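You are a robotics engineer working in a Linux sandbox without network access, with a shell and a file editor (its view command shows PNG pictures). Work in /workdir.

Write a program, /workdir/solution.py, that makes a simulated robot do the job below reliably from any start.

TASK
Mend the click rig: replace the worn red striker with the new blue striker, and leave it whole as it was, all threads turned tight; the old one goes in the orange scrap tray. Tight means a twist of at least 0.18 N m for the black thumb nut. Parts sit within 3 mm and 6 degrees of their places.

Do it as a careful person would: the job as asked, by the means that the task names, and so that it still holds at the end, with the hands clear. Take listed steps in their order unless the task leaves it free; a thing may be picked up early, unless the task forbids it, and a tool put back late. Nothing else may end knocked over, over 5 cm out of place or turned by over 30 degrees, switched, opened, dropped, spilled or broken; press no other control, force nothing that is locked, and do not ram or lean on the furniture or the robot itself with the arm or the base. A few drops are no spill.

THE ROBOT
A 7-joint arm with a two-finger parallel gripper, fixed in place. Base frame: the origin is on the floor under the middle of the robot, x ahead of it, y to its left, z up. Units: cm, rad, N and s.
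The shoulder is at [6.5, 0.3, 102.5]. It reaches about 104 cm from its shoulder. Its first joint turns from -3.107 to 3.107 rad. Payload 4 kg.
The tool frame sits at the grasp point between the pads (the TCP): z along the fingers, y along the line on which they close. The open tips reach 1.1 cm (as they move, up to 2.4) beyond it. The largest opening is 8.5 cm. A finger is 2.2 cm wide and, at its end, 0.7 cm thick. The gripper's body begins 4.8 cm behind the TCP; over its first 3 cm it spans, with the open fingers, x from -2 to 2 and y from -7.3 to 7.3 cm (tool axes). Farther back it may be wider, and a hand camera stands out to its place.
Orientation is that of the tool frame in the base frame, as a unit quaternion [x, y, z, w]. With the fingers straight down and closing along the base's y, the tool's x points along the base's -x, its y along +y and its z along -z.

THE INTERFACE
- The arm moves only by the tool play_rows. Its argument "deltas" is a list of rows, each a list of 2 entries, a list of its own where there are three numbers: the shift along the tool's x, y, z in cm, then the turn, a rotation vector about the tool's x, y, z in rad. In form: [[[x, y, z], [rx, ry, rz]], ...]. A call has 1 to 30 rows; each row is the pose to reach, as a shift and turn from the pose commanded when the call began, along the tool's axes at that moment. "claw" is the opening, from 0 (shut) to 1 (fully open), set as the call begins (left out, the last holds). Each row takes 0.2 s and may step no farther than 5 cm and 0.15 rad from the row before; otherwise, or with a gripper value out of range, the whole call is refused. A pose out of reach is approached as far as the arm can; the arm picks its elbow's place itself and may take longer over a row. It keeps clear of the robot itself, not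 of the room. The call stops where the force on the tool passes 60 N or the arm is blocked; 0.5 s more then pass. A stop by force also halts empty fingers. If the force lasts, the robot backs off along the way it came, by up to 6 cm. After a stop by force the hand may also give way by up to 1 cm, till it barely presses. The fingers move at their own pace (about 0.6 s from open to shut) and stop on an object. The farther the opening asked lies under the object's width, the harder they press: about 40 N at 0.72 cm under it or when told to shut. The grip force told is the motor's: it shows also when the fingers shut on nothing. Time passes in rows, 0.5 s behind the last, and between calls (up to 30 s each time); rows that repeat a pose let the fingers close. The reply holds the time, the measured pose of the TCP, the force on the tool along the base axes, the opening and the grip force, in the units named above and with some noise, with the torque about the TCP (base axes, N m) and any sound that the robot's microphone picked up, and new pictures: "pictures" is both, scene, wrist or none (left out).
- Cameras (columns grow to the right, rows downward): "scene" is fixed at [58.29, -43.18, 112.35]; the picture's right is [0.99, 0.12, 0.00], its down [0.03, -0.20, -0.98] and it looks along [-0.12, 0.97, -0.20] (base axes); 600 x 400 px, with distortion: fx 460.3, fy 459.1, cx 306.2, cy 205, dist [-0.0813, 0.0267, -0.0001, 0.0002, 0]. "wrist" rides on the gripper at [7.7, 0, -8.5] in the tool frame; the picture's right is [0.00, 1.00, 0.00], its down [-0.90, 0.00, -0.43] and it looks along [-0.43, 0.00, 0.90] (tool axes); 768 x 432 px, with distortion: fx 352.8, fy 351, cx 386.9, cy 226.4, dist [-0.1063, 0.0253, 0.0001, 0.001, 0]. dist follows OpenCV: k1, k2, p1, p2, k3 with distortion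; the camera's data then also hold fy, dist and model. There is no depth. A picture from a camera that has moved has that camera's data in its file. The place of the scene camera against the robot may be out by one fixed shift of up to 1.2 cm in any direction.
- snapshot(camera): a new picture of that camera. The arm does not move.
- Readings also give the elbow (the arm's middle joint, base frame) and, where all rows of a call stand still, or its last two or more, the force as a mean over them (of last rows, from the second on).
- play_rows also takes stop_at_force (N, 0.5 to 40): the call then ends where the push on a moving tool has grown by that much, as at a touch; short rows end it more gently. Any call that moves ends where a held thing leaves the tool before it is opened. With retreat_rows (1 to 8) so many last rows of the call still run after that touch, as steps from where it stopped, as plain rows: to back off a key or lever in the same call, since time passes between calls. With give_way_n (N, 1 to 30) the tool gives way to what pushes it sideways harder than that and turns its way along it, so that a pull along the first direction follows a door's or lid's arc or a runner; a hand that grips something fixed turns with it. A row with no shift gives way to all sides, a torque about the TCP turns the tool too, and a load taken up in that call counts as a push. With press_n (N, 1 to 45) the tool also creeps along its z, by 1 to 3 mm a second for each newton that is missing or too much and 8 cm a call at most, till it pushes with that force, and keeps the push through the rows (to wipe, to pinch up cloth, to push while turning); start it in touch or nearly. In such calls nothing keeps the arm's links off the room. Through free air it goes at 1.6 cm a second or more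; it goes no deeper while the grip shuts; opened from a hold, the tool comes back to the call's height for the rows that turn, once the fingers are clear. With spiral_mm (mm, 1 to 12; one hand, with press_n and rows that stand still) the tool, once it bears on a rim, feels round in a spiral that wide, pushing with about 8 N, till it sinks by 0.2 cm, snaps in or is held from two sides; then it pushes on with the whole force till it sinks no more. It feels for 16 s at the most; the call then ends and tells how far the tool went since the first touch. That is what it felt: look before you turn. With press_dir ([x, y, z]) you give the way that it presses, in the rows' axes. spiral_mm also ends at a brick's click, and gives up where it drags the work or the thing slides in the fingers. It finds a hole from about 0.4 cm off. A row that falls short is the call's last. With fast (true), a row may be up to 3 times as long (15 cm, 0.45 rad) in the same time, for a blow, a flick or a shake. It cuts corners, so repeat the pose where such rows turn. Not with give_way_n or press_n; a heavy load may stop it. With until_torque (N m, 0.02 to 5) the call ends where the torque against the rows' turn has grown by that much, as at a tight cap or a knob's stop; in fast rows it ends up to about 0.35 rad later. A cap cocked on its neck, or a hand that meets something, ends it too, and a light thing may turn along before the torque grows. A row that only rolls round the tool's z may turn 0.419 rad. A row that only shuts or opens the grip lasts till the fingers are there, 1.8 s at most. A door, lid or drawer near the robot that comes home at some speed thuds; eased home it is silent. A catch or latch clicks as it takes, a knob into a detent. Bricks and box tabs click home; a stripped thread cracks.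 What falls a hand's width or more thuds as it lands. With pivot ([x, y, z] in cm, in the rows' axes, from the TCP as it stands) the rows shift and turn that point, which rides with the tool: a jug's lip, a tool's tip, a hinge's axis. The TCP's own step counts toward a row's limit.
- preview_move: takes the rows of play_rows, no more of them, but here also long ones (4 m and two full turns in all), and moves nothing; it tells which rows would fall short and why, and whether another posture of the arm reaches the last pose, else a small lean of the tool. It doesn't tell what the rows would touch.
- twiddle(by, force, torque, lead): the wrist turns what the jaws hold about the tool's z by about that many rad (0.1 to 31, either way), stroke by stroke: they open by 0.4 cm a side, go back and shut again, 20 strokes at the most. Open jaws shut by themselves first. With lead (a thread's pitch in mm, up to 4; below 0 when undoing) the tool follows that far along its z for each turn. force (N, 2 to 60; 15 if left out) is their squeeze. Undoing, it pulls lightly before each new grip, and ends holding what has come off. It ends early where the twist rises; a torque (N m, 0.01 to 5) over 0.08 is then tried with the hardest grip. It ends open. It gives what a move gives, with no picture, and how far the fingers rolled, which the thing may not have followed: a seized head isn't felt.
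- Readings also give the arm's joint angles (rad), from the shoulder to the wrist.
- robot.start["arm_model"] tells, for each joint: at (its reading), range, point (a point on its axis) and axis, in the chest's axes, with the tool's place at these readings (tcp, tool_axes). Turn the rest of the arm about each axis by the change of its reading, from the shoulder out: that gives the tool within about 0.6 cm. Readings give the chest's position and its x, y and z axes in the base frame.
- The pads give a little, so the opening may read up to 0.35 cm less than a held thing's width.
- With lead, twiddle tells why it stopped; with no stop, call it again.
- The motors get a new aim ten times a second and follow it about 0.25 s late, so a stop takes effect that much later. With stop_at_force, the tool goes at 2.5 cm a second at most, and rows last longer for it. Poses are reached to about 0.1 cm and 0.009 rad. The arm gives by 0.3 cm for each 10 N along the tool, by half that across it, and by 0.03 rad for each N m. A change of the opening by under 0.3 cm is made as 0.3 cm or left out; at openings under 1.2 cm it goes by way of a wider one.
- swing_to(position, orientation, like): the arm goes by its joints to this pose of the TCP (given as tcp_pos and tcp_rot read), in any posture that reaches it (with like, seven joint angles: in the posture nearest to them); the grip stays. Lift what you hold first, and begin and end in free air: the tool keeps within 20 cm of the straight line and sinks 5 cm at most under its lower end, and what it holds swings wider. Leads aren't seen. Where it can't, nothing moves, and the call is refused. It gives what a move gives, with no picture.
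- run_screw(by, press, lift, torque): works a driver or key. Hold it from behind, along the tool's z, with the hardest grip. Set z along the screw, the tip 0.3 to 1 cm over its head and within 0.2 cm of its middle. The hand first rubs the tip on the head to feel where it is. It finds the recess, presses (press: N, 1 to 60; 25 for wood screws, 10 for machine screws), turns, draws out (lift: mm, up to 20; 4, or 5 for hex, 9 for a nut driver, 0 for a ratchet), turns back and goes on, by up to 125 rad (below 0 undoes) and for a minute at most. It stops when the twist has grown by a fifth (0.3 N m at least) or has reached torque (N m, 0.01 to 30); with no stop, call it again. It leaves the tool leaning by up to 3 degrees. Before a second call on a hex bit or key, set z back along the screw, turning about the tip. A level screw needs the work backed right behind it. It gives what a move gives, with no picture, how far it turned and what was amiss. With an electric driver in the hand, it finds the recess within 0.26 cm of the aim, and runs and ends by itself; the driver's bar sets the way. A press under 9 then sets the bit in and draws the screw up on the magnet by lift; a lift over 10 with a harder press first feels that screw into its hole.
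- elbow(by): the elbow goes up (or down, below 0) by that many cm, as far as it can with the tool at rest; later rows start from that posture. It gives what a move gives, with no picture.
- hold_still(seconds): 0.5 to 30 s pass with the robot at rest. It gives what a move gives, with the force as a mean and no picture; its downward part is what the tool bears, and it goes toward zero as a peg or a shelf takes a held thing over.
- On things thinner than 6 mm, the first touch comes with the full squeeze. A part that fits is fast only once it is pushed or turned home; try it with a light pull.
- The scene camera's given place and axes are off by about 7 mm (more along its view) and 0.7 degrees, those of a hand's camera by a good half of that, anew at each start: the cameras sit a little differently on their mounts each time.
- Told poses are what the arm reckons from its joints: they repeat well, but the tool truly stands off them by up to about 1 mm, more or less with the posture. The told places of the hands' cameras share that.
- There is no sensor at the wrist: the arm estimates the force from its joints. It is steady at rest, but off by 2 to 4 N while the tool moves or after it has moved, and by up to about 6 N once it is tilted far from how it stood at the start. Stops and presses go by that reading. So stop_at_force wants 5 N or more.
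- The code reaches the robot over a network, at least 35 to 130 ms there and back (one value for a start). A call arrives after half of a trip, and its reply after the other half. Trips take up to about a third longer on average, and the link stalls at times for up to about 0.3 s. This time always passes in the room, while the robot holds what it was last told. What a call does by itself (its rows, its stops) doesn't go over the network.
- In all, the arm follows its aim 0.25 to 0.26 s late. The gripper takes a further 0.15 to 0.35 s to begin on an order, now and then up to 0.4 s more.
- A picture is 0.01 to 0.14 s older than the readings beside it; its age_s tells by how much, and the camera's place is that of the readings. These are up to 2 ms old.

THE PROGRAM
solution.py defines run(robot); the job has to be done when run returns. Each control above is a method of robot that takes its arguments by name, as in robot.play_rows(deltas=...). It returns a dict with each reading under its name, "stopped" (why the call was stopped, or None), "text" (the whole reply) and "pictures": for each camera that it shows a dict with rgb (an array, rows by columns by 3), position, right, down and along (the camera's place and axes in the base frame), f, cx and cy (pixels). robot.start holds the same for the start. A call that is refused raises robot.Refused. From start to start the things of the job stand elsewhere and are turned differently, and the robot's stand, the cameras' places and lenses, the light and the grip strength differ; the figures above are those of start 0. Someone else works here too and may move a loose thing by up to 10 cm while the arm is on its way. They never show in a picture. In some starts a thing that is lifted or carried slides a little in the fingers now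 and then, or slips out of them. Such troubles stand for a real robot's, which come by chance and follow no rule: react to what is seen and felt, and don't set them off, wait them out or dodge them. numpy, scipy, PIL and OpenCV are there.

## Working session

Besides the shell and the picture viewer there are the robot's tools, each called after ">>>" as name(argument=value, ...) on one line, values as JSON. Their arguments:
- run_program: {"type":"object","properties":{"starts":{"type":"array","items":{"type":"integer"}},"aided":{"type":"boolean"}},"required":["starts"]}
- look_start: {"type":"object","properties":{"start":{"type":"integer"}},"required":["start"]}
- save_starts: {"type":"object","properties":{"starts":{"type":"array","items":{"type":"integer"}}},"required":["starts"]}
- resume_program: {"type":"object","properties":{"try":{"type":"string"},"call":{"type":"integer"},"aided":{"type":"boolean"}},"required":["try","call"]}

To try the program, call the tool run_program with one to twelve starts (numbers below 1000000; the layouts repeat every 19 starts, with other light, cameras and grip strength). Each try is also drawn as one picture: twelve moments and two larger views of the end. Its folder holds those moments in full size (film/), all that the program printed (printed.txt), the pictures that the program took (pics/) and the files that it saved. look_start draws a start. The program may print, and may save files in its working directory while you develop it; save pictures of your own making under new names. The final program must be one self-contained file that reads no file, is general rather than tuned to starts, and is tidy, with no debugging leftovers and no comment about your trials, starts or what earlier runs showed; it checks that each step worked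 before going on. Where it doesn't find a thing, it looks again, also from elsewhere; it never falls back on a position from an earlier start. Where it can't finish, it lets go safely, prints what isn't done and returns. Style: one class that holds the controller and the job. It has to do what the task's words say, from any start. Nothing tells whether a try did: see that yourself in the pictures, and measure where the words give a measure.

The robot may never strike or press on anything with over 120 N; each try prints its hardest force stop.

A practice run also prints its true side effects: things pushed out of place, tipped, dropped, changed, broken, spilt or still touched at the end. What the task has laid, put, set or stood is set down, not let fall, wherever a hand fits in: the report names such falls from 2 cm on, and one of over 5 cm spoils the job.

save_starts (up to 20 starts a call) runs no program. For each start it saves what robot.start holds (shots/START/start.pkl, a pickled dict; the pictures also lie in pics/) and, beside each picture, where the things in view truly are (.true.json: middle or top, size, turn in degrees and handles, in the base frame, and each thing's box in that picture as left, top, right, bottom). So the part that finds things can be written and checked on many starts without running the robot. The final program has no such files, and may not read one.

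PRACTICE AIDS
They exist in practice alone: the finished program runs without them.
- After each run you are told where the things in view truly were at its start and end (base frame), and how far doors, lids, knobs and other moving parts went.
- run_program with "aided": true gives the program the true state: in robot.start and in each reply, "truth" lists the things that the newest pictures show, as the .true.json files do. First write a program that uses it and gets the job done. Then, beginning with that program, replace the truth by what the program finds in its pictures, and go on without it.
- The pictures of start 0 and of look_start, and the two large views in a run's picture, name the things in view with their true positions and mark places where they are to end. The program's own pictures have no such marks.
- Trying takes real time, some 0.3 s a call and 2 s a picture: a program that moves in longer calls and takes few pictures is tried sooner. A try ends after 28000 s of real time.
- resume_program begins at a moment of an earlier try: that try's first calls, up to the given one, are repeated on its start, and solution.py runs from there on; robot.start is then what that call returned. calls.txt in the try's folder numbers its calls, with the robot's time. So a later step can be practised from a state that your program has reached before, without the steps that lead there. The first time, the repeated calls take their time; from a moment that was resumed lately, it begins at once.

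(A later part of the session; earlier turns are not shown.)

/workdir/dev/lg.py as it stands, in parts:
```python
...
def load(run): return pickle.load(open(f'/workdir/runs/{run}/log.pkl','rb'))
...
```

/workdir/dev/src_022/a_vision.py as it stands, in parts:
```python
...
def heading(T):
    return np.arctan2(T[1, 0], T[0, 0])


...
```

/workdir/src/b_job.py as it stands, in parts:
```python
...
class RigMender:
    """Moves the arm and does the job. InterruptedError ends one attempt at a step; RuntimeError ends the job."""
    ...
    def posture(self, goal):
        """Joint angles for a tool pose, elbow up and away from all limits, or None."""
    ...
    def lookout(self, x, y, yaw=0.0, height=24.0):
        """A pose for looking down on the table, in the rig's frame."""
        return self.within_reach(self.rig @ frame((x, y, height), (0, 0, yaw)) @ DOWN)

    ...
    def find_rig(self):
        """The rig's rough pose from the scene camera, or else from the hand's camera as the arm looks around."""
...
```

>>> run_program(starts=[600,601,602,603,604,605,606,607,608,609,610,611], aided=false)

```text
start 600: the program ran to its end; ended at 1331 s after 329 calls; force stops 0; side effects: none; picture: runs/023_start600/film.png
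truly, at the start (base frame, cm): new blue striker middle [71.8, 17.3, 79.0], turned -45.0 degrees; blue striker middle [54.5, 28.9, 82.4], turned -45.0 degrees; orange buffer middle [52.3, 31.2, 85.5], turned -45.0 degrees; orange buffer middle [54.5, 28.9, 85.5], turned -45.0 degrees; white coil block middle [53.4, 30.1, 87.7], turned -45.0 degrees; yellow clamp bar middle [53.4, 30.1, 89.3], turned -45.0 degrees; black thumb nut middle [47.2, 36.3, 90.4], turned -45.0 degrees; black thumb nut middle [59.6, 23.8, 90.4], turned -45.0 degrees; worn red striker middle [52.3, 31.2, 82.4], turned -45.0 degrees; orange scrap tray top [37.8, 51.3, 75.4], turned -45.0 degrees
truly, at the end (base frame, cm): new blue striker middle [52.2, 31.2, 82.4], turned -45.0 degrees; blue striker middle [54.5, 28.9, 82.4], turned -45.0 degrees; orange buffer middle [52.3, 31.1, 85.5], turned -45.0 degrees; orange buffer middle [54.5, 28.9, 85.5], turned -45.0 degrees; white coil block middle [53.4, 30.1, 87.7], turned -45.0 degrees; yellow clamp bar middle [53.4, 30.0, 89.3], turned -45.0 degrees; black thumb nut middle [47.2, 36.3, 90.4], turned 37.0 degrees; black thumb nut middle [59.6, 23.8, 90.4], turned -23.0 degrees; worn red striker middle [36.6, 51.3, 76.2], turned -90.0 degrees; orange scrap tray top [37.8, 51.3, 75.4], turned -45.0 degrees; right mouse button middle [53.3, 32.5, 78.9], turned to -0.0 degrees (shut 0.0, open 1.0); left mouse button middle [55.9, 30.0, 78.9], turned to -0.0 degrees (shut 0.0, open 1.0); finished mouse middle [56.5, 33.1, 78.1], turned -45.0 degrees; white palm cover middle [59.2, 35.9, 78.6], turned -45.0 degrees; orange scrap tray middle [37.8, 51.3, 76.2], turned -45.0 degrees; leaflet middle [68.3, 54.8, 88.3], turned -51.0 degrees
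truly, parts that move: left mouse button turns from 0 (shut) to 1 (open) degrees: -0 at the start, -0 to -0 on the way, -0 at the end; right mouse button turns from 0 (shut) to 1 (open) degrees: -0 at the start, -0 to -0 on the way, -0 at the end; yellow speed button slides from 0 (shut) to 1 (open) mm: -0 at the start, -0 to -0 on the way, -0 at the end; yellow thumb button slides from 0 (shut) to 1 (open) mm: -0 at the start, -0 to -0 on the way, -0 at the end; scroll wheel turns from 0 (shut) to 360 (open) degrees: -0 at the start, -0 to -0 on the way, -0 at the end
trying again: the fingers missed the clamp bar
the rig is mended and the worn striker lies in the tray

start 601: the program ran to its end; ended at 1317 s after 341 calls; force stops 0; side effects: none; picture: runs/023_start601/film.png
truly, at the start (base frame, cm): new blue striker middle [68.2, 20.9, 79.0], turned -45.0 degrees; blue striker middle [51.0, 32.5, 82.4], turned -45.0 degrees; orange buffer middle [48.7, 34.7, 85.5], turned -45.0 degrees; orange buffer middle [51.0, 32.5, 85.5], turned -45.0 degrees; white coil block middle [49.9, 33.6, 87.7], turned -45.0 degrees; yellow clamp bar middle [49.9, 33.6, 89.3], turned -45.0 degrees; black thumb nut middle [43.6, 39.8, 90.4], turned -45.0 degrees; black thumb nut middle [56.1, 27.4, 90.4], turned -45.0 degrees; worn red striker middle [48.7, 34.7, 82.4], turned -45.0 degrees; orange scrap tray top [34.3, 54.8, 75.4], turned -45.0 degrees; right mouse button middle [49.8, 36.1, 78.9], turned to -0.0 degrees (shut 0.0, open 1.0); left mouse button middle [52.3, 33.5, 78.9], turned to -0.0 degrees (shut 0.0, open 1.0); finished mouse middle [52.9, 36.7, 78.1], turned -45.0 degrees
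truly, at the end (base frame, cm): new blue striker middle [48.8, 34.7, 82.4], turned -45.0 degrees; blue striker middle [51.0, 32.5, 82.4], turned -45.0 degrees; orange buffer middle [48.7, 34.7, 85.5], turned -45.0 degrees; orange buffer middle [51.0, 32.5, 85.5], turned -45.0 degrees; white coil block middle [49.9, 33.6, 87.7], turned -45.0 degrees; yellow clamp bar middle [49.9, 33.6, 89.3], turned -45.0 degrees; black thumb nut middle [43.6, 39.8, 90.4], turned 32.0 degrees; black thumb nut middle [56.1, 27.4, 90.4], turned -14.0 degrees; worn red striker middle [33.1, 55.5, 76.2], turned 88.0 degrees; orange scrap tray top [34.3, 54.8, 75.4], turned -45.0 degrees; right mouse button middle [49.8, 36.1, 78.9], turned to -0.0 degrees (shut 0.0, open 1.0); left mouse button middle [52.3, 33.5, 78.9], turned to -0.0 degrees (shut 0.0, open 1.0); finished mouse middle [52.9, 36.7, 78.1], turned -45.0 degrees; white palm cover middle [55.7, 39.4, 78.6], turned -45.0 degrees; orange scrap tray middle [34.3, 54.8, 76.2], turned -45.0 degrees
truly, parts that move: right mouse button turns from 0 (shut) to 1 (open) degrees: -0 at the start, -0 to -0 on the way, -0 at the end; left mouse button turns from 0 (shut) to 1 (open) degrees: -0 at the start, -0 to -0 on the way, -0 at the end; yellow speed button slides from 0 (shut) to 1 (open) mm: -0 at the start, -0 to -0 on the way, -0 at the end; yellow thumb button slides from 0 (shut) to 1 (open) mm: -0 at the start, -0 to -0 on the way, -0 at the end; scroll wheel turns from 0 (shut) to 360 (open) degrees: -0 at the start, -0 to -0 on the way, -0 at the end
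trying again: the clamp bar slipped out of the fingers
the rig is mended and the worn striker lies in the tray

start 602: the program ran to its end; ended at 1313 s after 319 calls; force stops 0; side effects: none; picture: runs/023_start602/film.png
truly, at the start (base frame, cm): new blue striker middle [71.8, 17.3, 79.0], turned -45.0 degrees; blue striker middle [54.5, 28.9, 82.4], turned -45.0 degrees; white coil block middle [53.4, 30.1, 87.7], turned -45.0 degrees; yellow clamp bar middle [53.4, 30.1, 89.3], turned -45.0 degrees; black thumb nut middle [47.2, 36.3, 90.4], turned -45.0 degrees; black thumb nut middle [59.6, 23.8, 90.4], turned -45.0 degrees; worn red striker middle [52.3, 31.2, 82.4], turned -45.0 degrees; orange scrap tray top [37.8, 51.3, 75.4], turned -45.0 degrees; right mouse button middle [53.3, 32.5, 78.9], turned to -0.0 degrees (shut 0.0, open 1.0); left mouse button middle [55.9, 30.0, 78.9], turned to -0.0 degrees (shut 0.0, open 1.0); finished mouse middle [56.5, 33.1, 78.1], turned -45.0 degrees; white palm cover middle [59.2, 35.9, 78.6], turned -45.0 degrees
truly, at the end (base frame, cm): new blue striker middle [52.3, 31.2, 82.4], turned -45.0 degrees; blue striker middle [54.5, 28.9, 82.4], turned -45.0 degrees; white coil block middle [53.4, 30.1, 87.7], turned -45.0 degrees; yellow clamp bar middle [53.4, 30.1, 89.3], turned -45.0 degrees; black thumb nut middle [47.2, 36.3, 90.4], turned 40.0 degrees; black thumb nut middle [59.6, 23.8, 90.4], turned -13.0 degrees; worn red striker middle [36.8, 51.5, 76.2], turned 90.0 degrees; orange scrap tray top [37.8, 51.3, 75.4], turned -45.0 degrees; right mouse button middle [53.3, 32.5, 78.9], turned to -0.0 degrees (shut 0.0, open 1.0); left mouse button middle [55.9, 30.0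, 78.9], turned to -0.0 degrees (shut 0.0, open 1.0); finished mouse middle [56.5, 33.1, 78.1], turned -45.0 degrees; white palm cover middle [59.2, 35.9, 78.6], turned -45.0 degrees; orange scrap tray middle [37.8, 51.3, 76.2], turned -45.0 degrees; leaflet middle [67.1, 53.6, 88.3], turned -42.0 degrees
truly, parts that move: right mouse button turns from 0 (shut) to 1 (open) degrees: -0 at the start, -0 to -0 on the way, -0 at the end; left mouse button turns from 0 (shut) to 1 (open) degrees: -0 at the start, -0 to -0 on the way, -0 at the end; yellow speed button slides from 0 (shut) to 1 (open) mm: -0 at the start, -0 to -0 on the way, -0 at the end; yellow thumb button slides from 0 (shut) to 1 (open) mm: -0 at the start, -0 to -0 on the way, -0 at the end; scroll wheel turns from 0 (shut) to 360 (open) degrees: -0 at the start, -0 to -0 on the way, -0 at the end
the rig is mended and the worn striker lies in the tray

start 603: the program ran to its end; ended at 1288 s after 315 calls; force stops 0; side effects: none; picture: runs/023_start603/film.png
truly, at the start (base frame, cm): new blue striker middle [58.0, -33.5, 79.0], turned -90.0 degrees; blue striker middle [54.0, -13.1, 82.4], turned -90.0 degrees; orange buffer middle [54.0, -9.9, 85.5], turned -90.0 degrees; orange buffer middle [54.0, -13.1, 85.5], turned -90.0 degrees; white coil block middle [54.0, -11.5, 87.7], turned -90.0 degrees; yellow clamp bar middle [54.0, -11.5, 89.3], turned -90.0 degrees; black thumb nut middle [54.0, -2.7, 90.4], turned -90.0 degrees; black thumb nut middle [54.0, -20.3, 90.4], turned -90.0 degrees; worn red striker middle [54.0, -9.9, 82.4], turned -90.0 degrees; orange scrap tray top [53.4, 6.4, 75.4], turned -16.0 degrees; orange scrap tray middle [53.4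, 6.4, 76.2], turned -16.0 degrees
truly, at the end (base frame, cm): new blue striker middle [54.0, -9.9, 82.4], turned -77.0 degrees; blue striker middle [54.0, -13.1, 82.4], turned -90.0 degrees; orange buffer middle [54.0, -9.9, 85.5], turned -90.0 degrees; orange buffer middle [54.0, -13.1, 85.5], turned -90.0 degrees; white coil block middle [54.0, -11.5, 87.7], turned -90.0 degrees; yellow clamp bar middle [54.0, -11.5, 89.3], turned -90.0 degrees; black thumb nut middle [54.0, -2.7, 90.4], turned -21.0 degrees; black thumb nut middle [54.0, -20.3, 90.4], turned -77.0 degrees; worn red striker middle [53.0, 7.3, 76.2], turned -151.0 degrees; orange scrap tray top [53.4, 6.3, 75.4], turned -16.0 degrees; left mouse button middle [55.7, -13.3, 78.9], turned to -0.0 degrees (shut 0.0, open 1.0); right mouse button middle [55.7, -9.7, 78.9], turned to -0.0 degrees (shut 0.0, open 1.0); finished mouse middle [58.4, -11.5, 78.1], turned -90.0 degrees; white palm cover middle [62.2, -11.5, 78.6], turned -90.0 degrees; orange scrap tray middle [53.4, 6.3, 76.2], turned -16.0 degrees
truly, parts that move: left mouse button turns from 0 (shut) to 1 (open) degrees: -0 at the start, -0 to -0 on the way, -0 at the end; right mouse button turns from 0 (shut) to 1 (open) degrees: -0 at the start, -0 to -0 on the way, -0 at the end; yellow speed button slides from 0 (shut) to 1 (open) mm: -0 at the start, -0 to -0 on the way, -0 at the end; yellow thumb button slides from 0 (shut) to 1 (open) mm: -0 at the start, -0 to -0 on the way, -0 at the end; scroll wheel turns from 0 (shut) to 360 (open) degrees: -0 at the start, -0 to -0 on the way, -0 at the end
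the rig is mended and the worn striker lies in the tray

start 604: the program ran to its end; ended at 1302 s after 319 calls; force stops 0; side effects: none; picture: runs/023_start604/film.png
truly, at the start (base frame, cm): new blue striker middle [71.8, 17.3, 79.0], turned -45.0 degrees; blue striker middle [54.5, 28.9, 82.4], turned -45.0 degrees; orange buffer middle [52.3, 31.2, 85.5], turned -45.0 degrees; orange buffer middle [54.5, 28.9, 85.5], turned -45.0 degrees; white coil block middle [53.4, 30.1, 87.7], turned -45.0 degrees; yellow clamp bar middle [53.4, 30.1, 89.3], turned -45.0 degrees; black thumb nut middle [47.2, 36.3, 90.4], turned -45.0 degrees; black thumb nut middle [59.6, 23.8, 90.4], turned -45.0 degrees; worn red striker middle [52.3, 31.2, 82.4], turned -45.0 degrees; orange scrap tray top [37.8, 51.3, 75.4], turned -45.0 degrees
truly, at the end (base frame, cm): new blue striker middle [52.3, 31.2, 82.4], turned -45.0 degrees; blue striker middle [54.5, 28.9, 82.4], turned -45.0 degrees; orange buffer middle [52.3, 31.2, 85.5], turned -45.0 degrees; orange buffer middle [54.5, 28.9, 85.5], turned -45.0 degrees; white coil block middle [53.5, 30.0, 87.7], turned -45.0 degrees; yellow clamp bar middle [53.4, 30.0, 89.3], turned -45.0 degrees; black thumb nut middle [47.2, 36.3, 90.4], turned 29.0 degrees; black thumb nut middle [59.6, 23.8, 90.4], turned -15.0 degrees; worn red striker middle [36.7, 51.5, 76.2], turned 91.0 degrees; orange scrap tray top [37.9, 51.3, 75.4], turned -45.0 degrees; scroll wheel middle [54.0, 30.7, 78.6], turned to -0.0 degrees (shut 0.0, open 360.0); right mouse button middle [53.3, 32.5, 78.9], turned to -0.0 degrees (shut 0.0, open 1.0); left mouse button middle [55.9, 30.0, 78.9], turned to -0.0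 degrees (shut 0.0, open 1.0); finished mouse middle [56.5, 33.1, 78.1], turned -45.0 degrees; white palm cover middle [59.2, 35.9, 78.6], turned -45.0 degrees; orange scrap tray middle [37.9, 51.3, 76.2], turned -45.0 degrees
truly, parts that move: yellow speed button slides from 0 (shut) to 1 (open) mm: -0 at the start, -0 to -0 on the way, -0 at the end; scroll wheel turns from 0 (shut) to 360 (open) degrees: -0 at the start, -0 to -0 on the way, -0 at the end; left mouse button turns from 0 (shut) to 1 (open) degrees: -0 at the start, -0 to -0 on the way, -0 at the end; right mouse button turns from 0 (shut) to 1 (open) degrees: -0 at the start, -0 to -0 on the way, -0 at the end; yellow thumb button slides from 0 (shut) to 1 (open) mm: -0 at the start, -0 to -0 on the way, -0 at the end
the rig is mended and the worn striker lies in the tray

start 605: the program ran to its end; ended at 1315 s after 354 calls; force stops 0; side effects: none; picture: runs/023_start605/film.png
truly, at the start (base frame, cm): new blue striker middle [20.8, -75.3, 79.0], turned -135.0 degrees; blue striker middle [32.4, -58.1, 82.4], turned -135.0 degrees; orange buffer middle [34.7, -55.8, 85.5], turned -135.0 degrees; orange buffer middle [32.4, -58.1, 85.5], turned -135.0 degrees; white coil block middle [33.6, -56.9, 87.7], turned -135.0 degrees; yellow clamp bar middle [33.6, -56.9, 89.3], turned -135.0 degrees; black thumb nut middle [39.8, -50.7, 90.4], turned -135.0 degrees; black thumb nut middle [27.4, -63.2, 90.4], turned -135.0 degrees; worn red striker middle [34.7, -55.8, 82.4], turned -135.0 degrees; orange scrap tray top [54.8, -41.4, 75.4], turned -135.0 degrees
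truly, at the end (base frame, cm): new blue striker middle [34.7, -55.8, 82.4], turned -103.0 degrees; blue striker middle [32.4, -58.1, 82.4], turned -135.0 degrees; orange buffer middle [34.7, -55.7, 85.5], turned -116.0 degrees; orange buffer middle [32.4, -58.1, 85.5], turned -135.0 degrees; white coil block middle [33.6, -57.0, 87.7], turned -135.0 degrees; yellow clamp bar middle [33.5, -57.0, 89.3], turned -135.0 degrees; black thumb nut middle [39.8, -50.7, 90.4], turned -72.0 degrees; black thumb nut middle [27.4, -63.2, 90.4], turned -119.0 degrees; worn red striker middle [54.8, -40.3, 76.2], turned 180.0 degrees; orange scrap tray top [54.8, -41.4, 75.4], turned -135.0 degrees; left mouse button middle [33.5, -59.4, 78.9], turned to -0.0 degrees (shut 0.0, open 1.0); right mouse button middle [36.1, -56.8, 78.9], turned to -0.0 degrees (shut 0.0, open 1.0); finished mouse middle [36.7, -60.0, 78.1], turned -135.0 degrees; white palm cover middle [39.4, -62.7, 78.6], turned -135.0 degrees; orange scrap tray middle [54.8, -41.4, 76.2], turned -135.0 degrees
truly, parts that move: left mouse button turns from 0 (shut) to 1 (open) degrees: -0 at the start, -0 to -0 on the way, -0 at the end; right mouse button turns from 0 (shut) to 1 (open) degrees: -0 at the start, -0 to -0 on the way, -0 at the end; yellow speed button slides from 0 (shut) to 1 (open) mm: -0 at the start, -0 to -0 on the way, -0 at the end; yellow thumb button slides from 0 (shut) to 1 (open) mm: -0 at the start, -0 to -0 on the way, -0 at the end; scroll wheel turns from 0 (shut) to 360 (open) degrees: -0 at the start, -0 to -0 on the way, -0 at the end
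trying again: the clamp bar slipped out of the fingers
trying again: the right thumb nut slipped out of the fingers
the rig is mended and the worn striker lies in the tray

start 606: the program ran to its end; ended at 1272 s after 315 calls; force stops 0; side effects: none; picture: runs/023_start606/film.png
truly, at the start (base frame, cm): new blue striker middle [82.4, 13.8, 79.0], turned -45.0 degrees; blue striker middle [65.1, 25.4, 82.4], turned -45.0 degrees; orange buffer middle [62.9, 27.6, 85.5], turned -45.0 degrees; orange buffer middle [65.1, 25.4, 85.5], turned -45.0 degrees; white coil block middle [64.0, 26.5, 87.7], turned -45.0 degrees; yellow clamp bar middle [64.0, 26.5, 89.3], turned -45.0 degrees; black thumb nut middle [57.8, 32.7, 90.4], turned -45.0 degrees; black thumb nut middle [70.2, 20.3, 90.4], turned -45.0 degrees; worn red striker middle [62.9, 27.6, 82.4], turned -45.0 degrees; orange scrap tray top [48.4, 47.7, 75.4], turned -45.0 degrees; right mouse button middle [63.9, 29.0, 78.9], turned to -0.0 degrees (shut 0.0, open 1.0); left mouse button middle [66.5, 26.4, 78.9], turned to -0.0 degrees (shut 0.0, open 1.0); finished mouse middle [67.1, 29.6, 78.1], turned -45.0 degrees; white palm cover middle [69.8, 32.3, 78.6], turned -45.0 degrees
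truly, at the end (base frame, cm): new blue striker middle [62.9, 27.6, 82.4], turned -45.0 degrees; blue striker middle [65.1, 25.4, 82.4], turned -45.0 degrees; orange buffer middle [62.9, 27.6, 85.5], turned -45.0 degrees; orange buffer middle [65.1, 25.4, 85.5], turned -45.0 degrees; white coil block middle [64.1, 26.5, 87.7], turned -45.0 degrees; yellow clamp bar middle [64.0, 26.5, 89.3], turned -45.0 degrees; black thumb nut middle [57.8, 32.7, 90.4], turned 11.0 degrees; black thumb nut middle [70.2, 20.3, 90.4], turned -28.0 degrees; worn red striker middle [47.5, 47.7, 76.2], turned -90.0 degrees; right mouse button middle [63.9, 29.0, 78.9], turned to -0.0 degrees (shut 0.0, open 1.0); left mouse button middle [66.5, 26.4, 78.9], turned to -0.0 degrees (shut 0.0, open 1.0); finished mouse middle [67.1, 29.6, 78.1], turned -45.0 degrees; white palm cover middle [69.8, 32.3, 78.6], turned -45.0 degrees; orange scrap tray middle [48.5, 47.7, 76.2], turned -45.0 degrees
truly, parts that move: right mouse button turns from 0 (shut) to 1 (open) degrees: -0 at the start, -0 to -0 on the way, -0 at the end; left mouse button turns from 0 (shut) to 1 (open) degrees: -0 at the start, -0 to -0 on the way, -0 at the end; yellow speed button slides from 0 (shut) to 1 (open) mm: -0 at the start, -0 to -0 on the way, -0 at the end; yellow thumb button slides from 0 (shut) to 1 (open) mm: -0 at the start, -0 to -0 on the way, -0 at the end; scroll wheel turns from 0 (shut) to 360 (open) degrees: -0 at the start, -0 to -0 on the way, -0 at the end
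the rig is mended and the worn striker lies in the tray

start 607: the program ran to its end; ended at 23 s after 19 calls; force stops 0; side effects: none; picture: runs/023_start607/film.png
truly, at the start (base frame, cm): new blue striker middle [48.5, 63.0, 79.0], turned 0.0 degrees; blue striker middle [28.1, 59.0, 82.4], turned 0.0 degrees; orange buffer middle [24.9, 59.0, 85.5], turned 0.0 degrees; white coil block middle [26.5, 59.0, 87.7], turned 0.0 degrees; yellow clamp bar middle [26.5, 59.0, 89.3], turned 0.0 degrees; black thumb nut middle [17.7, 59.0, 90.4], turned 0.0 degrees; black thumb nut middle [35.3, 59.0, 90.4], turned 0.0 degrees; worn red striker middle [24.9, 59.0, 82.4], turned 0.0 degrees; orange scrap tray top [0.5, 63.0, 75.4], turned 0.0 degrees
truly, at the end (base frame, cm): new blue striker middle [48.5, 63.0, 79.0], turned 0.0 degrees; blue striker middle [28.1, 59.0, 82.4], turned 0.0 degrees; orange buffer middle [24.9, 59.0, 85.5], turned 0.0 degrees; white coil block middle [26.5, 59.0, 87.7], turned 0.0 degrees; yellow clamp bar middle [26.5, 59.0, 89.3], turned 0.0 degrees; black thumb nut middle [17.7, 59.0, 90.4], turned 0.0 degrees; black thumb nut middle [35.3, 59.0, 90.4], turned 0.0 degrees; worn red striker middle [24.9, 59.0, 82.4], turned 0.0 degrees; orange scrap tray top [0.5, 63.0, 75.4], turned 0.0 degrees
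trying again: the arm met something on its way
trying again: the arm met something on its way
trying again: the arm met something on its way
trying again: the arm met something on its way
trying again: the arm met something on its way
trying again: the arm met something on its way
stopped: the same step went wrong again and again. Not done: find the rig, the tray and the new striker; take off the left thumb nut; take off the right thumb nut; take off the clamp bar; take off the coil block; tell the worn striker from the good one; take off the buffer; lay the worn striker in the tray; put on the new striker; put on the buffer; put on the coil block; put on the clamp bar; tighten the left thumb nut; tighten the right thumb nut
could not withdraw: the arm met something on its way

start 608: the program ran to its end; ended at 1562 s after 483 calls; force stops 0; side effects: none; picture: runs/023_start608/film.png
truly, at the start (base frame, cm): new blue striker middle [71.8, 17.3, 79.0], turned -45.0 degrees; blue striker middle [54.5, 28.9, 82.4], turned -45.0 degrees; orange buffer middle [52.3, 31.2, 85.5], turned -45.0 degrees; orange buffer middle [54.5, 28.9, 85.5], turned -45.0 degrees; white coil block middle [53.4, 30.1, 87.7], turned -45.0 degrees; yellow clamp bar middle [53.4, 30.1, 89.3], turned -45.0 degrees; black thumb nut middle [47.2, 36.3, 90.4], turned -45.0 degrees; black thumb nut middle [59.6, 23.8, 90.4], turned -45.0 degrees; worn red striker middle [52.3, 31.2, 82.4], turned -45.0 degrees; orange scrap tray top [37.8, 51.3, 75.4], turned -45.0 degrees
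truly, at the end (base frame, cm): new blue striker middle [52.3, 31.2, 82.4], turned -168.0 degrees; blue striker middle [54.5, 28.9, 82.4], turned -45.0 degrees; orange buffer middle [52.3, 31.2, 85.5], turned -45.0 degrees; orange buffer middle [54.5, 28.9, 85.5], turned -45.0 degrees; white coil block middle [53.4, 30.0, 87.7], turned -45.0 degrees; yellow clamp bar middle [53.5, 30.0, 89.3], turned -45.0 degrees; black thumb nut middle [47.2, 36.3, 90.4], turned 36.0 degrees; black thumb nut middle [59.6, 23.8, 90.4], turned -11.0 degrees; worn red striker middle [36.9, 51.5, 76.2], turned 89.0 degrees; orange scrap tray top [37.9, 51.3, 75.4], turned -45.0 degrees; right mouse button middle [53.3, 32.5, 78.9], turned to -0.0 degrees (shut 0.0, open 1.0); left mouse button middle [55.9, 30.0, 78.9], turned to -0.0 degrees (shut 0.0, open 1.0); finished mouse middle [56.5, 33.1, 78.1], turned -45.0 degrees; white palm cover middle [59.2, 35.9, 78.6], turned -45.0 degrees; orange scrap tray middle [37.9, 51.3, 76.2], turned -45.0 degrees
truly, parts that move: left mouse button turns from 0 (shut) to 1 (open) degrees: -0 at the start, -0 to -0 on the way, -0 at the end; right mouse button turns from 0 (shut) to 1 (open) degrees: -0 at the start, -0 to -0 on the way, -0 at the end; yellow speed button slides from 0 (shut) to 1 (open) mm: -0 at the start, -0 to -0 on the way, -0 at the end; yellow thumb button slides from 0 (shut) to 1 (open) mm: -0 at the start, -0 to -0 on the way, -0 at the end; scroll wheel turns from 0 (shut) to 360 (open) degrees: -0 at the start, -0 to -0 on the way, -0 at the end
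trying again: the new striker slipped out of the fingers
trying again: the coil block is no longer where it was seen
the rig is mended and the worn striker lies in the tray

start 609: the program ran to its end; ended at 1306 s after 319 calls; force stops 0; side effects: none; picture: runs/023_start609/film.png
truly, at the start (base frame, cm): new blue striker middle [58.0, -43.5, 79.0], turned -90.0 degrees; blue striker middle [54.0, -23.1, 82.4], turned -90.0 degrees; orange buffer middle [54.0, -19.9, 85.5], turned -90.0 degrees; orange buffer middle [54.0, -23.1, 85.5], turned -90.0 degrees; white coil block middle [54.0, -21.5, 87.7], turned -90.0 degrees; yellow clamp bar middle [54.0, -21.5, 89.3], turned -90.0 degrees; black thumb nut middle [54.0, -12.7, 90.4], turned -90.0 degrees; black thumb nut middle [54.0, -30.3, 90.4], turned -90.0 degrees; worn red striker middle [54.0, -19.9, 82.4], turned -90.0 degrees; orange scrap tray top [58.0, 4.5, 75.4], turned -90.0 degrees; orange scrap tray middle [58.0, 4.5, 76.2], turned -90.0 degrees
truly, at the end (base frame, cm): new blue striker middle [54.0, -19.9, 82.4], turned -90.0 degrees; blue striker middle [54.0, -23.1, 82.4], turned -90.0 degrees; orange buffer middle [54.0, -19.9, 85.5], turned -90.0 degrees; orange buffer middle [54.0, -23.1, 85.5], turned -90.0 degrees; white coil block middle [54.1, -21.5, 87.7], turned -90.0 degrees; yellow clamp bar middle [54.0, -21.5, 89.3], turned -90.0 degrees; black thumb nut middle [54.0, -12.7, 90.4], turned -22.0 degrees; black thumb nut middle [54.0, -30.3, 90.4], turned -79.0 degrees; worn red striker middle [57.0, 5.0, 76.2], turned -134.0 degrees; orange scrap tray top [58.0, 4.5, 75.4], turned -90.0 degrees; right mouse button middle [55.7, -19.7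, 78.9], turned to -0.0 degrees (shut 0.0, open 1.0); left mouse button middle [55.7, -23.3, 78.9], turned to -0.0 degrees (shut 0.0, open 1.0); finished mouse middle [58.4, -21.5, 78.1], turned -90.0 degrees; white palm cover middle [62.2, -21.5, 78.6], turned -90.0 degrees; orange scrap tray middle [58.0, 4.5, 76.2], turned -90.0 degrees; leaflet middle [81.3, -30.0, 88.3], turned -99.0 degrees
truly, parts that move: left mouse button turns from 0 (shut) to 1 (open) degrees: -0 at the start, -0 to -0 on the way, -0 at the end; right mouse button turns from 0 (shut) to 1 (open) degrees: -0 at the start, -0 to -0 on the way, -0 at the end; yellow speed button slides from 0 (shut) to 1 (open) mm: -0 at the start, -0 to -0 on the way, -0 at the end; yellow thumb button slides from 0 (shut) to 1 (open) mm: -0 at the start, -0 to -0 on the way, -0 at the end; scroll wheel turns from 0 (shut) to 360 (open) degrees: -0 at the start, -0 to -0 on the way, -0 at the end
the rig is mended and the worn striker lies in the tray

start 610: the program ran to its end; ended at 1322 s after 327 calls; force stops 0; side effects: none; picture: runs/023_start610/film.png
truly, at the start (base frame, cm): new blue striker middle [71.8, 17.3, 79.0], turned -45.0 degrees; blue striker middle [54.5, 28.9, 82.4], turned -45.0 degrees; orange buffer middle [52.3, 31.2, 85.5], turned -45.0 degrees; orange buffer middle [54.5, 28.9, 85.5], turned -45.0 degrees; white coil block middle [53.4, 30.1, 87.7], turned -45.0 degrees; yellow clamp bar middle [53.4, 30.1, 89.3], turned -45.0 degrees; black thumb nut middle [47.2, 36.3, 90.4], turned -45.0 degrees; black thumb nut middle [59.6, 23.8, 90.4], turned -45.0 degrees; worn red striker middle [52.3, 31.2, 82.4], turned -45.0 degrees; orange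 scrap tray top [37.8, 51.3, 75.4], turned -45.0 degrees
truly, at the end (base frame, cm): new blue striker middle [52.3, 31.2, 82.4], turned -45.0 degrees; blue striker middle [54.5, 28.9, 82.4], turned -45.0 degrees; orange buffer middle [52.2, 31.2, 85.5], turned -45.0 degrees; orange buffer middle [54.5, 28.9, 85.5], turned -45.0 degrees; white coil block middle [53.5, 30.1, 87.7], turned -45.0 degrees; yellow clamp bar middle [53.4, 30.1, 89.3], turned -45.0 degrees; black thumb nut middle [47.2, 36.3, 90.4], turned 33.0 degrees; black thumb nut middle [59.6, 23.8, 90.4], turned -19.0 degrees; worn red striker middle [36.9, 52.4, 76.2], turned 86.0 degrees; orange scrap tray top [37.8, 51.3, 75.4], turned -45.0 degrees; left mouse button middle [55.9, 30.0, 78.9], turned to -0.0 degrees (shut 0.0, open 1.0); right mouse button middle [53.3, 32.5, 78.9], turned to -0.0 degrees (shut 0.0, open 1.0); finished mouse middle [56.5, 33.1, 78.1], turned -45.0 degrees; white palm cover middle [59.2, 35.9, 78.6], turned -45.0 degrees; orange scrap tray middle [37.8, 51.3, 76.2], turned -45.0 degrees; leaflet middle [66.4, 56.4, 88.3], turned -40.0 degrees
truly, parts that move: left mouse button turns from 0 (shut) to 1 (open) degrees: -0 at the start, -0 to -0 on the way, -0 at the end; yellow speed button slides from 0 (shut) to 1 (open) mm: -0 at the start, -0 to -0 on the way, -0 at the end; right mouse button turns from 0 (shut) to 1 (open) degrees: -0 at the start, -0 to -0 on the way, -0 at the end; yellow thumb button slides from 0 (shut) to 1 (open) mm: -0 at the start, -0 to -0 on the way, -0 at the end; scroll wheel turns from 0 (shut) to 360 (open) degrees: -0 at the start, -0 to -0 on the way, -0 at the end
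the rig is mended and the worn striker lies in the tray

start 611: the program ran to its end; ended at 1289 s after 315 calls; force stops 0; side effects: none; picture: runs/023_start611/film.png
truly, at the start (base frame, cm): new blue striker middle [68.0, -43.5, 79.0], turned -90.0 degrees; blue striker middle [64.0, -23.1, 82.4], turned -90.0 degrees; orange buffer middle [64.0, -19.9, 85.5], turned -90.0 degrees; orange buffer middle [64.0, -23.1, 85.5], turned -90.0 degrees; white coil block middle [64.0, -21.5, 87.7], turned -90.0 degrees; yellow clamp bar middle [64.0, -21.5, 89.3], turned -90.0 degrees; black thumb nut middle [64.0, -12.7, 90.4], turned -90.0 degrees; black thumb nut middle [64.0, -30.3, 90.4], turned -90.0 degrees; worn red striker middle [64.0, -19.9, 82.4], turned -90.0 degrees; orange scrap tray top [68.0, 4.5, 75.4], turned -90.0 degrees
truly, at the end (base frame, cm): new blue striker middle [64.1, -19.9, 82.4], turned -60.0 degrees; blue striker middle [64.0, -23.1, 82.4], turned -90.0 degrees; orange buffer middle [64.0, -19.9, 85.5], turned -90.0 degrees; orange buffer middle [64.0, -23.1, 85.5], turned -90.0 degrees; white coil block middle [64.1, -21.5, 87.7], turned -90.0 degrees; yellow clamp bar middle [64.0, -21.5, 89.3], turned -90.0 degrees; black thumb nut middle [64.0, -12.7, 90.4], turned -36.0 degrees; black thumb nut middle [64.0, -30.3, 90.4], turned -71.0 degrees; worn red striker middle [67.3, 5.5, 76.2], turned -135.0 degrees; orange scrap tray top [68.0, 4.5, 75.4], turned -90.0 degrees; right mouse button middle [65.7, -19.7, 78.9], turned to -0.0 degrees (shut 0.0, open 1.0); left mouse button middle [65.7, -23.3, 78.9], turned to -0.0 degrees (shut 0.0, open 1.0); finished mouse middle [68.4, -21.5, 78.1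], turned -90.0 degrees; white palm cover middle [72.2, -21.5, 78.6], turned -90.0 degrees; orange scrap tray middle [68.0, 4.5, 76.2], turned -90.0 degrees
truly, parts that move: yellow speed button slides from 0 (shut) to 1 (open) mm: -0 at the start, -0 to -0 on the way, -0 at the end; left mouse button turns from 0 (shut) to 1 (open) degrees: -0 at the start, -0 to -0 on the way, -0 at the end; right mouse button turns from 0 (shut) to 1 (open) degrees: -0 at the start, -0 to -0 on the way, -0 at the end; yellow thumb button slides from 0 (shut) to 1 (open) mm: -0 at the start, -0 to -0 on the way, -0 at the end; scroll wheel turns from 0 (shut) to 360 (open) degrees: -0 at the start, -0 to -0 on the way, -0 at the end
the rig is mended and the worn striker lies in the tray
```

View /workdir/runs/023_start607/film.png

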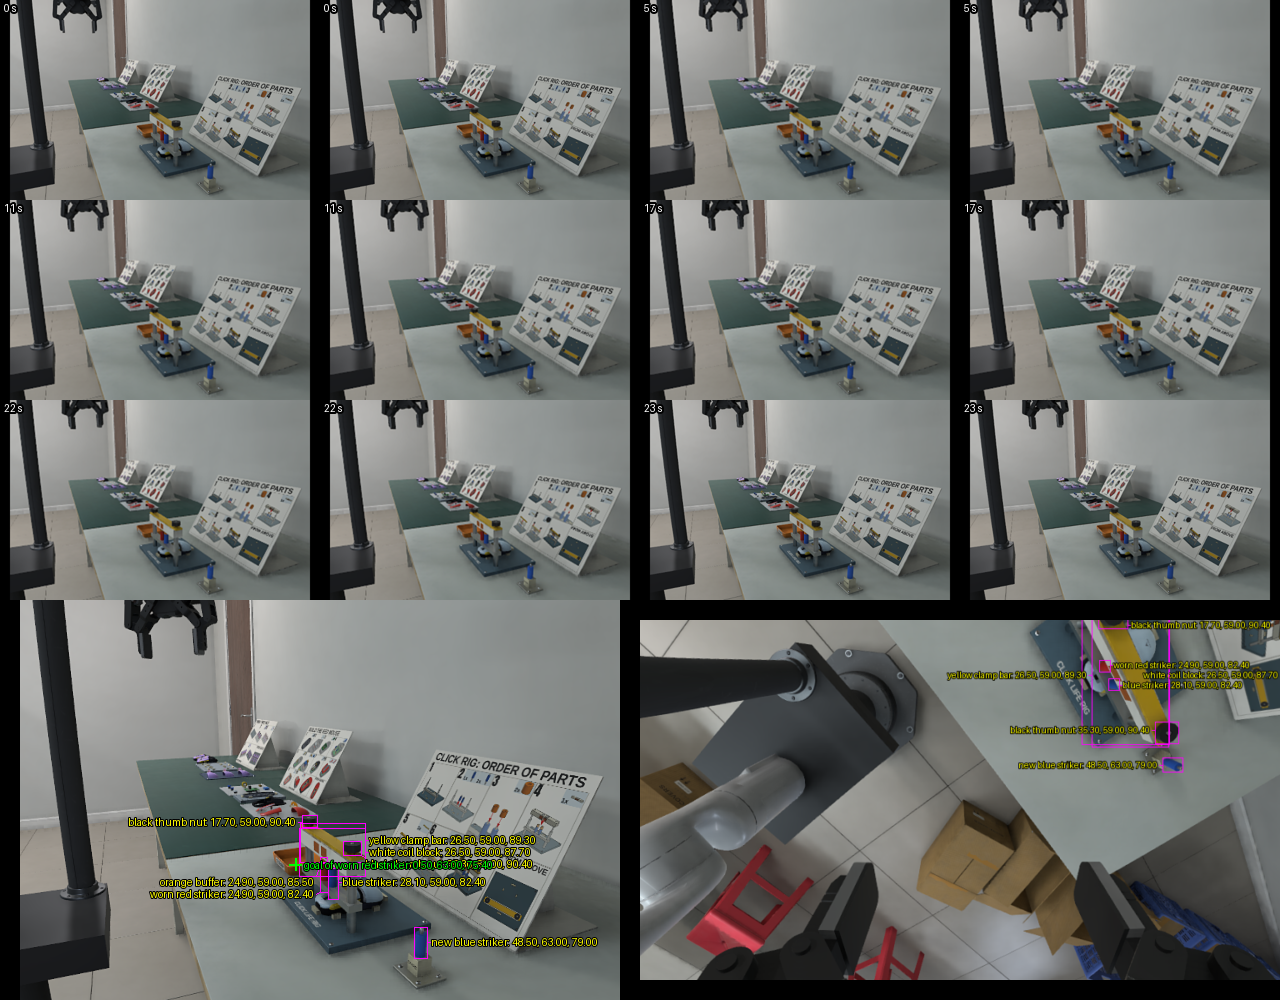

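```bash
cd /workdir; ls runs/023_start607 runs/023_start607/*/; cut -c1-600 runs/023_start607/calls.txt; cat src/c_dev.py
```

```text
runs/023_start607:
calls.txt
film
film.png
pics
printed.txt
solution.py

runs/023_start607/film/:
00_0s.png
01_0s.png
02_5s.png
03_5s.png
04_11s.png
05_11s.png
06_17s.png
07_17s.png
08_22s.png
09_22s.png
10_23s.png
11_23s.png

runs/023_start607/pics/:
000_scene.json
000_scene.png
000_wrist.json
000_wrist.png
1 3.0 s swing_to
2 3.8 s play_rows
3 5.2 s play_rows
4 7.0 s swing_to
5 7.8 s play_rows
6 8.6 s play_rows
7 10.2 s swing_to
8 11.0 s play_rows
9 11.9 s play_rows
10 13.6 s swing_to
11 14.4 s play_rows
12 15.4 s play_rows
13 16.9 s swing_to
14 17.7 s play_rows
15 18.6 s play_rows
16 20.2 s swing_to
17 21.0 s play_rows
18 22.0 s play_rows
19 23.3 s swing_to


import pickle, time, traceback
np.set_printoptions(precision=2, suppress=True, linewidth=200)
TRACE = open('trace.txt', 'w')
def T(*a): print(*a, file=TRACE, flush=True)
class Spy:
    def __init__(s, robot):
        s._r = robot; s.start = robot.start; s.Refused = robot.Refused; s.log = [('start', {}, robot.start)]; s.m = None; s.states = []; s.truth = robot.start.get('truth', [])
    def __getattr__(s, name):
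        def call(**kw):
            try: r = getattr(s._r, name)(**kw)
            except s.Refused as e:
                T(f'!!! refused {name}: {str(e)[:150]}'); raise
            if name == 'preview_move':
                s.log.append((name, kw, {**s.log[-1][2], **r})); T(f'[{len(s.log) - 1}] preview {len(kw["deltas"])} {r["text"][:170]}'); return r
            s.log.append((name, kw, r)); n = len(s.log) - 1; m = s.m
            if name == 'snapshot':
                s.truth = r.get('truth', []); T(f'[{n}] snap {kw["camera"]}'); return r
            if m.rig is not None:
                tool = inv(m.rig) @ frame(r['tcp_pos'], Rotation.from_quat(r['tcp_rot']).as_rotvec())
                opts = ' '.join(f'{k}={v:.2f}' for k, v in kw.items() if isinstance(v, (int, float)))
                more = [l for l in r['text'].split('\n') if l.split(':')[0] not in ('time', 'tcp_pos', 'tcp_rot', 'force', 'mean force', 'torque', 'width', 'finger_force', 'elbow', 'chest position', 'chest axes', 'joint angles', 'strokes', "joints allow a turn about the tool's z of")]
                more = ' | '.join(more).replace(": the force on the tool changed by as much as was asked; the commanded pose now lies on the row's line, as far along as the tool got", ' TOUCH')
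                T(f"[{n}] {name[:5]} t={r['time']} {tool[:3, 3]} y{np.degrees(heading(tool)):.1f} w={r['width']} Fz={r['force'][2]} {opts} {more[:260]}")
            return r
        return call
def truth_near(spy, pose, part):
    mid = carry(pose, (0, 0, {'black': 0.78}.get(part.colour, part.bounds[1][2] / 2)))
    c = [(np.linalg.norm(np.array(t['centre']) - mid), k) for k, t in enumerate(spy.truth) if 'centre' in t and part.name.split()[-1] in t['name']]
    if not c: return ''
    t = spy.truth[min(c)[1]]
    return f"err {spy.m.rig[:3, :3].T @ (mid - t['centre'])} tilt {t.get('tilt')}"
_fit = fit
def fit(views, *a, **k):
    f = _fit(views, *a, **k); T(f'      fit m{f.match:.2f} n{f.count}'); return f
def instrument(spy, m):
    def wrap_(name, after=None):
        f = getattr(m, name)
        def g(*a):
            if after is None: T(f'--- {name} {getattr(a[0], "name", "") if a else ""}')
            try: r = f(*a)
            except InterruptedError as e:
                if after is None: T(f'!!! {name}: {e}')
                raise
            if after: after(r, *a)
            return r
        setattr(m, name, g)
    for n in ('find', 'pick', 'park', 'seat', 'confirm', 'regroup', 'release'): wrap_(n)
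    loc = lambda P: f'{(inv(m.rig) @ P)[:3, 3]} y{np.degrees(heading(inv(m.rig) @ P)):.1f}'
    wrap_('sight', lambda r, v, p, *a: T(f'    sight {p.name}', None if r is None else resting(p, r)[0].kind + ' ' + loc(resting(p, r)[1]) + f' up{r[2, 2]:.3f} ' + truth_near(spy, r, p)))
    wrap_('on_seat', lambda r, v, p, *a: T(f'    on_seat {p.name}', None if r is None else loc(r) + ' ' + truth_near(spy, r, p)))
    def sg(r):
        d = lambda G: f'{G[:3, 3]} p{np.degrees(np.arctan2(-G[0, 2], -G[2, 2])):.1f}'
        T('    grip', r, d(m.grip), truth_near(spy, m.tool @ m.grip, m.held))
    wrap_('see_grip', sg)
    at_ = m.attempt
    def attempt(step, *a):
        k = len(spy.states); T(f'=== step {k} {step.__name__} {a[0].name if a else ""} call {len(spy.log) - 1}')
        spy.states.append((len(spy.log) - 1, pickle.dumps({k: v for k, v in vars(m).items() if k != 'robot' and not callable(v)})))
        return at_(step, *a)
    m.attempt = attempt
    def sv(r):
        T('RIG', np.round(m.rig[:3, 3], 3).tolist(), np.degrees(heading(m.rig)).round(3), 'mount', m.mount[:3, 3], rotvec(m.mount) * 1000)
        spy.cal = (m.rig, m.mount)
    wrap_('survey', sv)
AFTER = lambda m: None
_Mender, _run = RigMender, run
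def run(robot):
    global RigMender
    spy = Spy(robot); spy.cal = None
    def make(r):
        spy.m = _Mender(r); instrument(spy, spy.m); return spy.m
    RigMender = make
    try: _run(spy); AFTER(spy.m)
    except Exception:
        T(traceback.format_exc()); raise
    finally:
        pickle.dump((spy.log, spy.cal), open('log.pkl', 'wb')); pickle.dump(spy.states, open('states.pkl', 'wb'))
```

>>> save_starts(starts=[607])

```text
shots/607: start.pkl, pics/000_scene.true.json, pics/000_wrist.true.json
```

```bash
cd /workdir && python3 - <<'E'
import pickle, numpy as np
s=pickle.load(open('shots/607/start.pkl','rb'))
print(s['text'] if 'text' in s else {k:v for k,v in s.items() if k not in('pictures',)})
print(s['arm_model']['range'])
E
cat > dev/p607.py <<'E'

def run(robot):
    m = RigMender(robot)
    m.find_rig()
    print(m.rig[:3, 3], heading(m.rig))
    goal = m.lookout(2, -12, 0, 36)
    j = m.posture(goal)
    print('goal', goal[:3, 3], 'joints', j.round(2), 'now', m.joints)
    for _ in range(2):
        r = robot.swing_to(position=goal[:3, 3].tolist(), like=j.tolist(), orientation=Rotation.from_matrix(goal[:3, :3]).as_quat().tolist())
        print(r['text']); print()
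E
cat src/a_vision.py src/b_job.py dev/p607.py > solution.py
```

```text
time: 0.0
tcp_pos: [15.9, 34.04, 119.63]
tcp_rot: [0.0, 1.0, 0.001, 0.0]
force: [0.1, 0.2, 0.0]
torque: [0.02, 0.02, -0.05]
width: 8.5
finger_force: 0.0
joint angles: [1.401, 0.106, 0.14, 1.264, -0.016, 1.772, 1.874]
elbow: [7.28, 4.42, 144.31]
chest position: [0.01, 0.01, 102.47]
chest axes: [[1.0, 0.0, 0.0], [0.0, 1.0, 0.0], [0.0, 0.0, 1.0]]
[[-3.05433, 3.05433], [-2.19911, 2.19911], [-3.05433, 3.05433], [0.03491, 2.53073], [-3.05433, 3.05433], [-2.04204, 2.04204], [-3.05433, 3.05433]]
```

>>> resume_program(try="023_start607", call=0)

```text
refused: call: 1 to 19 in that try
```

>>> resume_program(try="023_start607", call=1)

```text
start 607: the program crashed; ended at 3 s after 0 calls; force stops 0; side effects: none; picture: runs/025_start607/film.png
truly, at the start (base frame, cm): new blue striker middle [48.5, 63.0, 79.0], turned 0.0 degrees; blue striker middle [28.1, 59.0, 82.4], turned 0.0 degrees; orange buffer middle [24.9, 59.0, 85.5], turned 0.0 degrees; white coil block middle [26.5, 59.0, 87.7], turned 0.0 degrees; yellow clamp bar middle [26.5, 59.0, 89.3], turned 0.0 degrees; black thumb nut middle [17.7, 59.0, 90.4], turned 0.0 degrees; black thumb nut middle [35.3, 59.0, 90.4], turned 0.0 degrees; worn red striker middle [24.9, 59.0, 82.4], turned 0.0 degrees; orange scrap tray top [0.5, 63.0, 75.4], turned 0.0 degrees
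truly, at the end (base frame, cm): new blue striker middle [48.5, 63.0, 79.0], turned 0.0 degrees; blue striker middle [28.1, 59.0, 82.4], turned 0.0 degrees; orange buffer middle [24.9, 59.0, 85.5], turned 0.0 degrees; white coil block middle [26.5, 59.0, 87.7], turned 0.0 degrees; yellow clamp bar middle [26.5, 59.0, 89.3], turned 0.0 degrees; black thumb nut middle [17.7, 59.0, 90.4], turned 0.0 degrees; black thumb nut middle [35.3, 59.0, 90.4], turned 0.0 degrees; worn red striker middle [24.9, 59.0, 82.4], turned 0.0 degrees; orange scrap tray top [0.5, 63.0, 75.4], turned 0.0 degrees
Traceback (most recent call last):
  File "solution.py", line 1325, in run
    m.find_rig()
    ~~~~~~~~~~^^
  File "solution.py", line 952, in find_rig
    found = spot_rig(make_view(self.robot.start['pictures']['scene']))
                               ~~~~~~~~~~~~~~~~~~~~~~~~~~~~^^^^^^^^^
KeyError: 'scene'
```

```bash
cd /workdir && cat > dev/p607.py <<'E'

def run(robot):
    print(robot.start['text']); print()
    robot.start['pictures'] = robot.snapshot(camera='scene')['pictures']
    m = RigMender(robot)
    m.find_rig()
    print(m.rig[:3, 3], heading(m.rig))
    goal = m.lookout(2, -12, 0, 36)
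    j = m.posture(goal)
    print('goal', goal[:3, 3], 'joints', j.round(2), 'now', m.joints)
    for _ in range(1):
        r = robot.swing_to(position=goal[:3, 3].tolist(), like=j.tolist(), orientation=Rotation.from_matrix(goal[:3, :3]).as_quat().tolist())
        print(r['text']); print()
E
cat src/a_vision.py src/b_job.py dev/p607.py > solution.py
```

```text
(no output)
```

>>> resume_program(try="023_start607", call=1)

```text
start 607: the program ran to its end; ended at 5 s after 2 calls; force stops 0; side effects: none; picture: runs/026_start607/film.png
truly, at the start (base frame, cm): new blue striker middle [48.5, 63.0, 79.0], turned 0.0 degrees; blue striker middle [28.1, 59.0, 82.4], turned 0.0 degrees; orange buffer middle [24.9, 59.0, 85.5], turned 0.0 degrees; white coil block middle [26.5, 59.0, 87.7], turned 0.0 degrees; yellow clamp bar middle [26.5, 59.0, 89.3], turned 0.0 degrees; black thumb nut middle [17.7, 59.0, 90.4], turned 0.0 degrees; black thumb nut middle [35.3, 59.0, 90.4], turned 0.0 degrees; worn red striker middle [24.9, 59.0, 82.4], turned 0.0 degrees; orange scrap tray top [0.5, 63.0, 75.4], turned 0.0 degrees
truly, at the end (base frame, cm): new blue striker middle [48.5, 63.0, 79.0], turned 0.0 degrees; blue striker middle [28.1, 59.0, 82.4], turned 0.0 degrees; orange buffer middle [24.9, 59.0, 85.5], turned 0.0 degrees; white coil block middle [26.5, 59.0, 87.7], turned 0.0 degrees; yellow clamp bar middle [26.5, 59.0, 89.3], turned 0.0 degrees; black thumb nut middle [17.7, 59.0, 90.4], turned 0.0 degrees; black thumb nut middle [35.3, 59.0, 90.4], turned 0.0 degrees; worn red striker middle [24.9, 59.0, 82.4], turned 0.0 degrees; orange scrap tray top [0.5, 63.0, 75.4], turned 0.0 degrees
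time: 3.0
tcp_pos: [17.12, 35.93, 118.95]
tcp_rot: [0.189, 0.982, 0.0, 0.004]
force: [0.4, 0.6, -1.6]
torque: [-0.04, 0.16, 0.04]
width: 8.5
finger_force: 0.1
joint angles: [1.401, 0.155, 0.162, 1.229, -0.017, 1.758, 1.517]
elbow: [7.71, 6.51, 144.0]
the forearm leant on something, up to 8 N
chest position: [0.01, 0.01, 102.47]
chest axes: [[1.0, 0.0, 0.0], [0.0, 1.0, 0.0], [0.0, 0.0, 1.0]]
stops so far: 1
stopped: the arm was blocked (arm near the robot's body); the commanded pose is now the measured one

[26.15187064 59.17438818 75.53848963] -0.0029345764067530058
goal [ 28.11664716  47.16857071 111.53848963] joints [ 1.13  0.52  0.    0.94  0.    1.68 -1.13] now [1.401, 0.155, 0.162, 1.229, -0.017, 1.758, 1.517]
time: 5.1
tcp_pos: [17.99, 36.31, 118.68]
tcp_rot: [0.249, 0.969, 0.002, 0.007]
force: [0.9, -0.9, 0.4]
torque: [0.17, 0.2, 0.16]
width: 8.5
finger_force: 0.0
joint angles: [1.395, 0.169, 0.175, 1.222, -0.016, 1.749, 1.414]
elbow: [7.79, 6.98, 143.9]
the forearm leant on something, up to 12 N
chest position: [0.01, 0.01, 102.47]
chest axes: [[1.0, 0.0, 0.0], [0.0, 1.0, 0.0], [0.0, 0.0, 1.0]]
stops so far: 2
stopped: the arm was blocked (forearm on the robot's body); the commanded pose is now the measured one
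```

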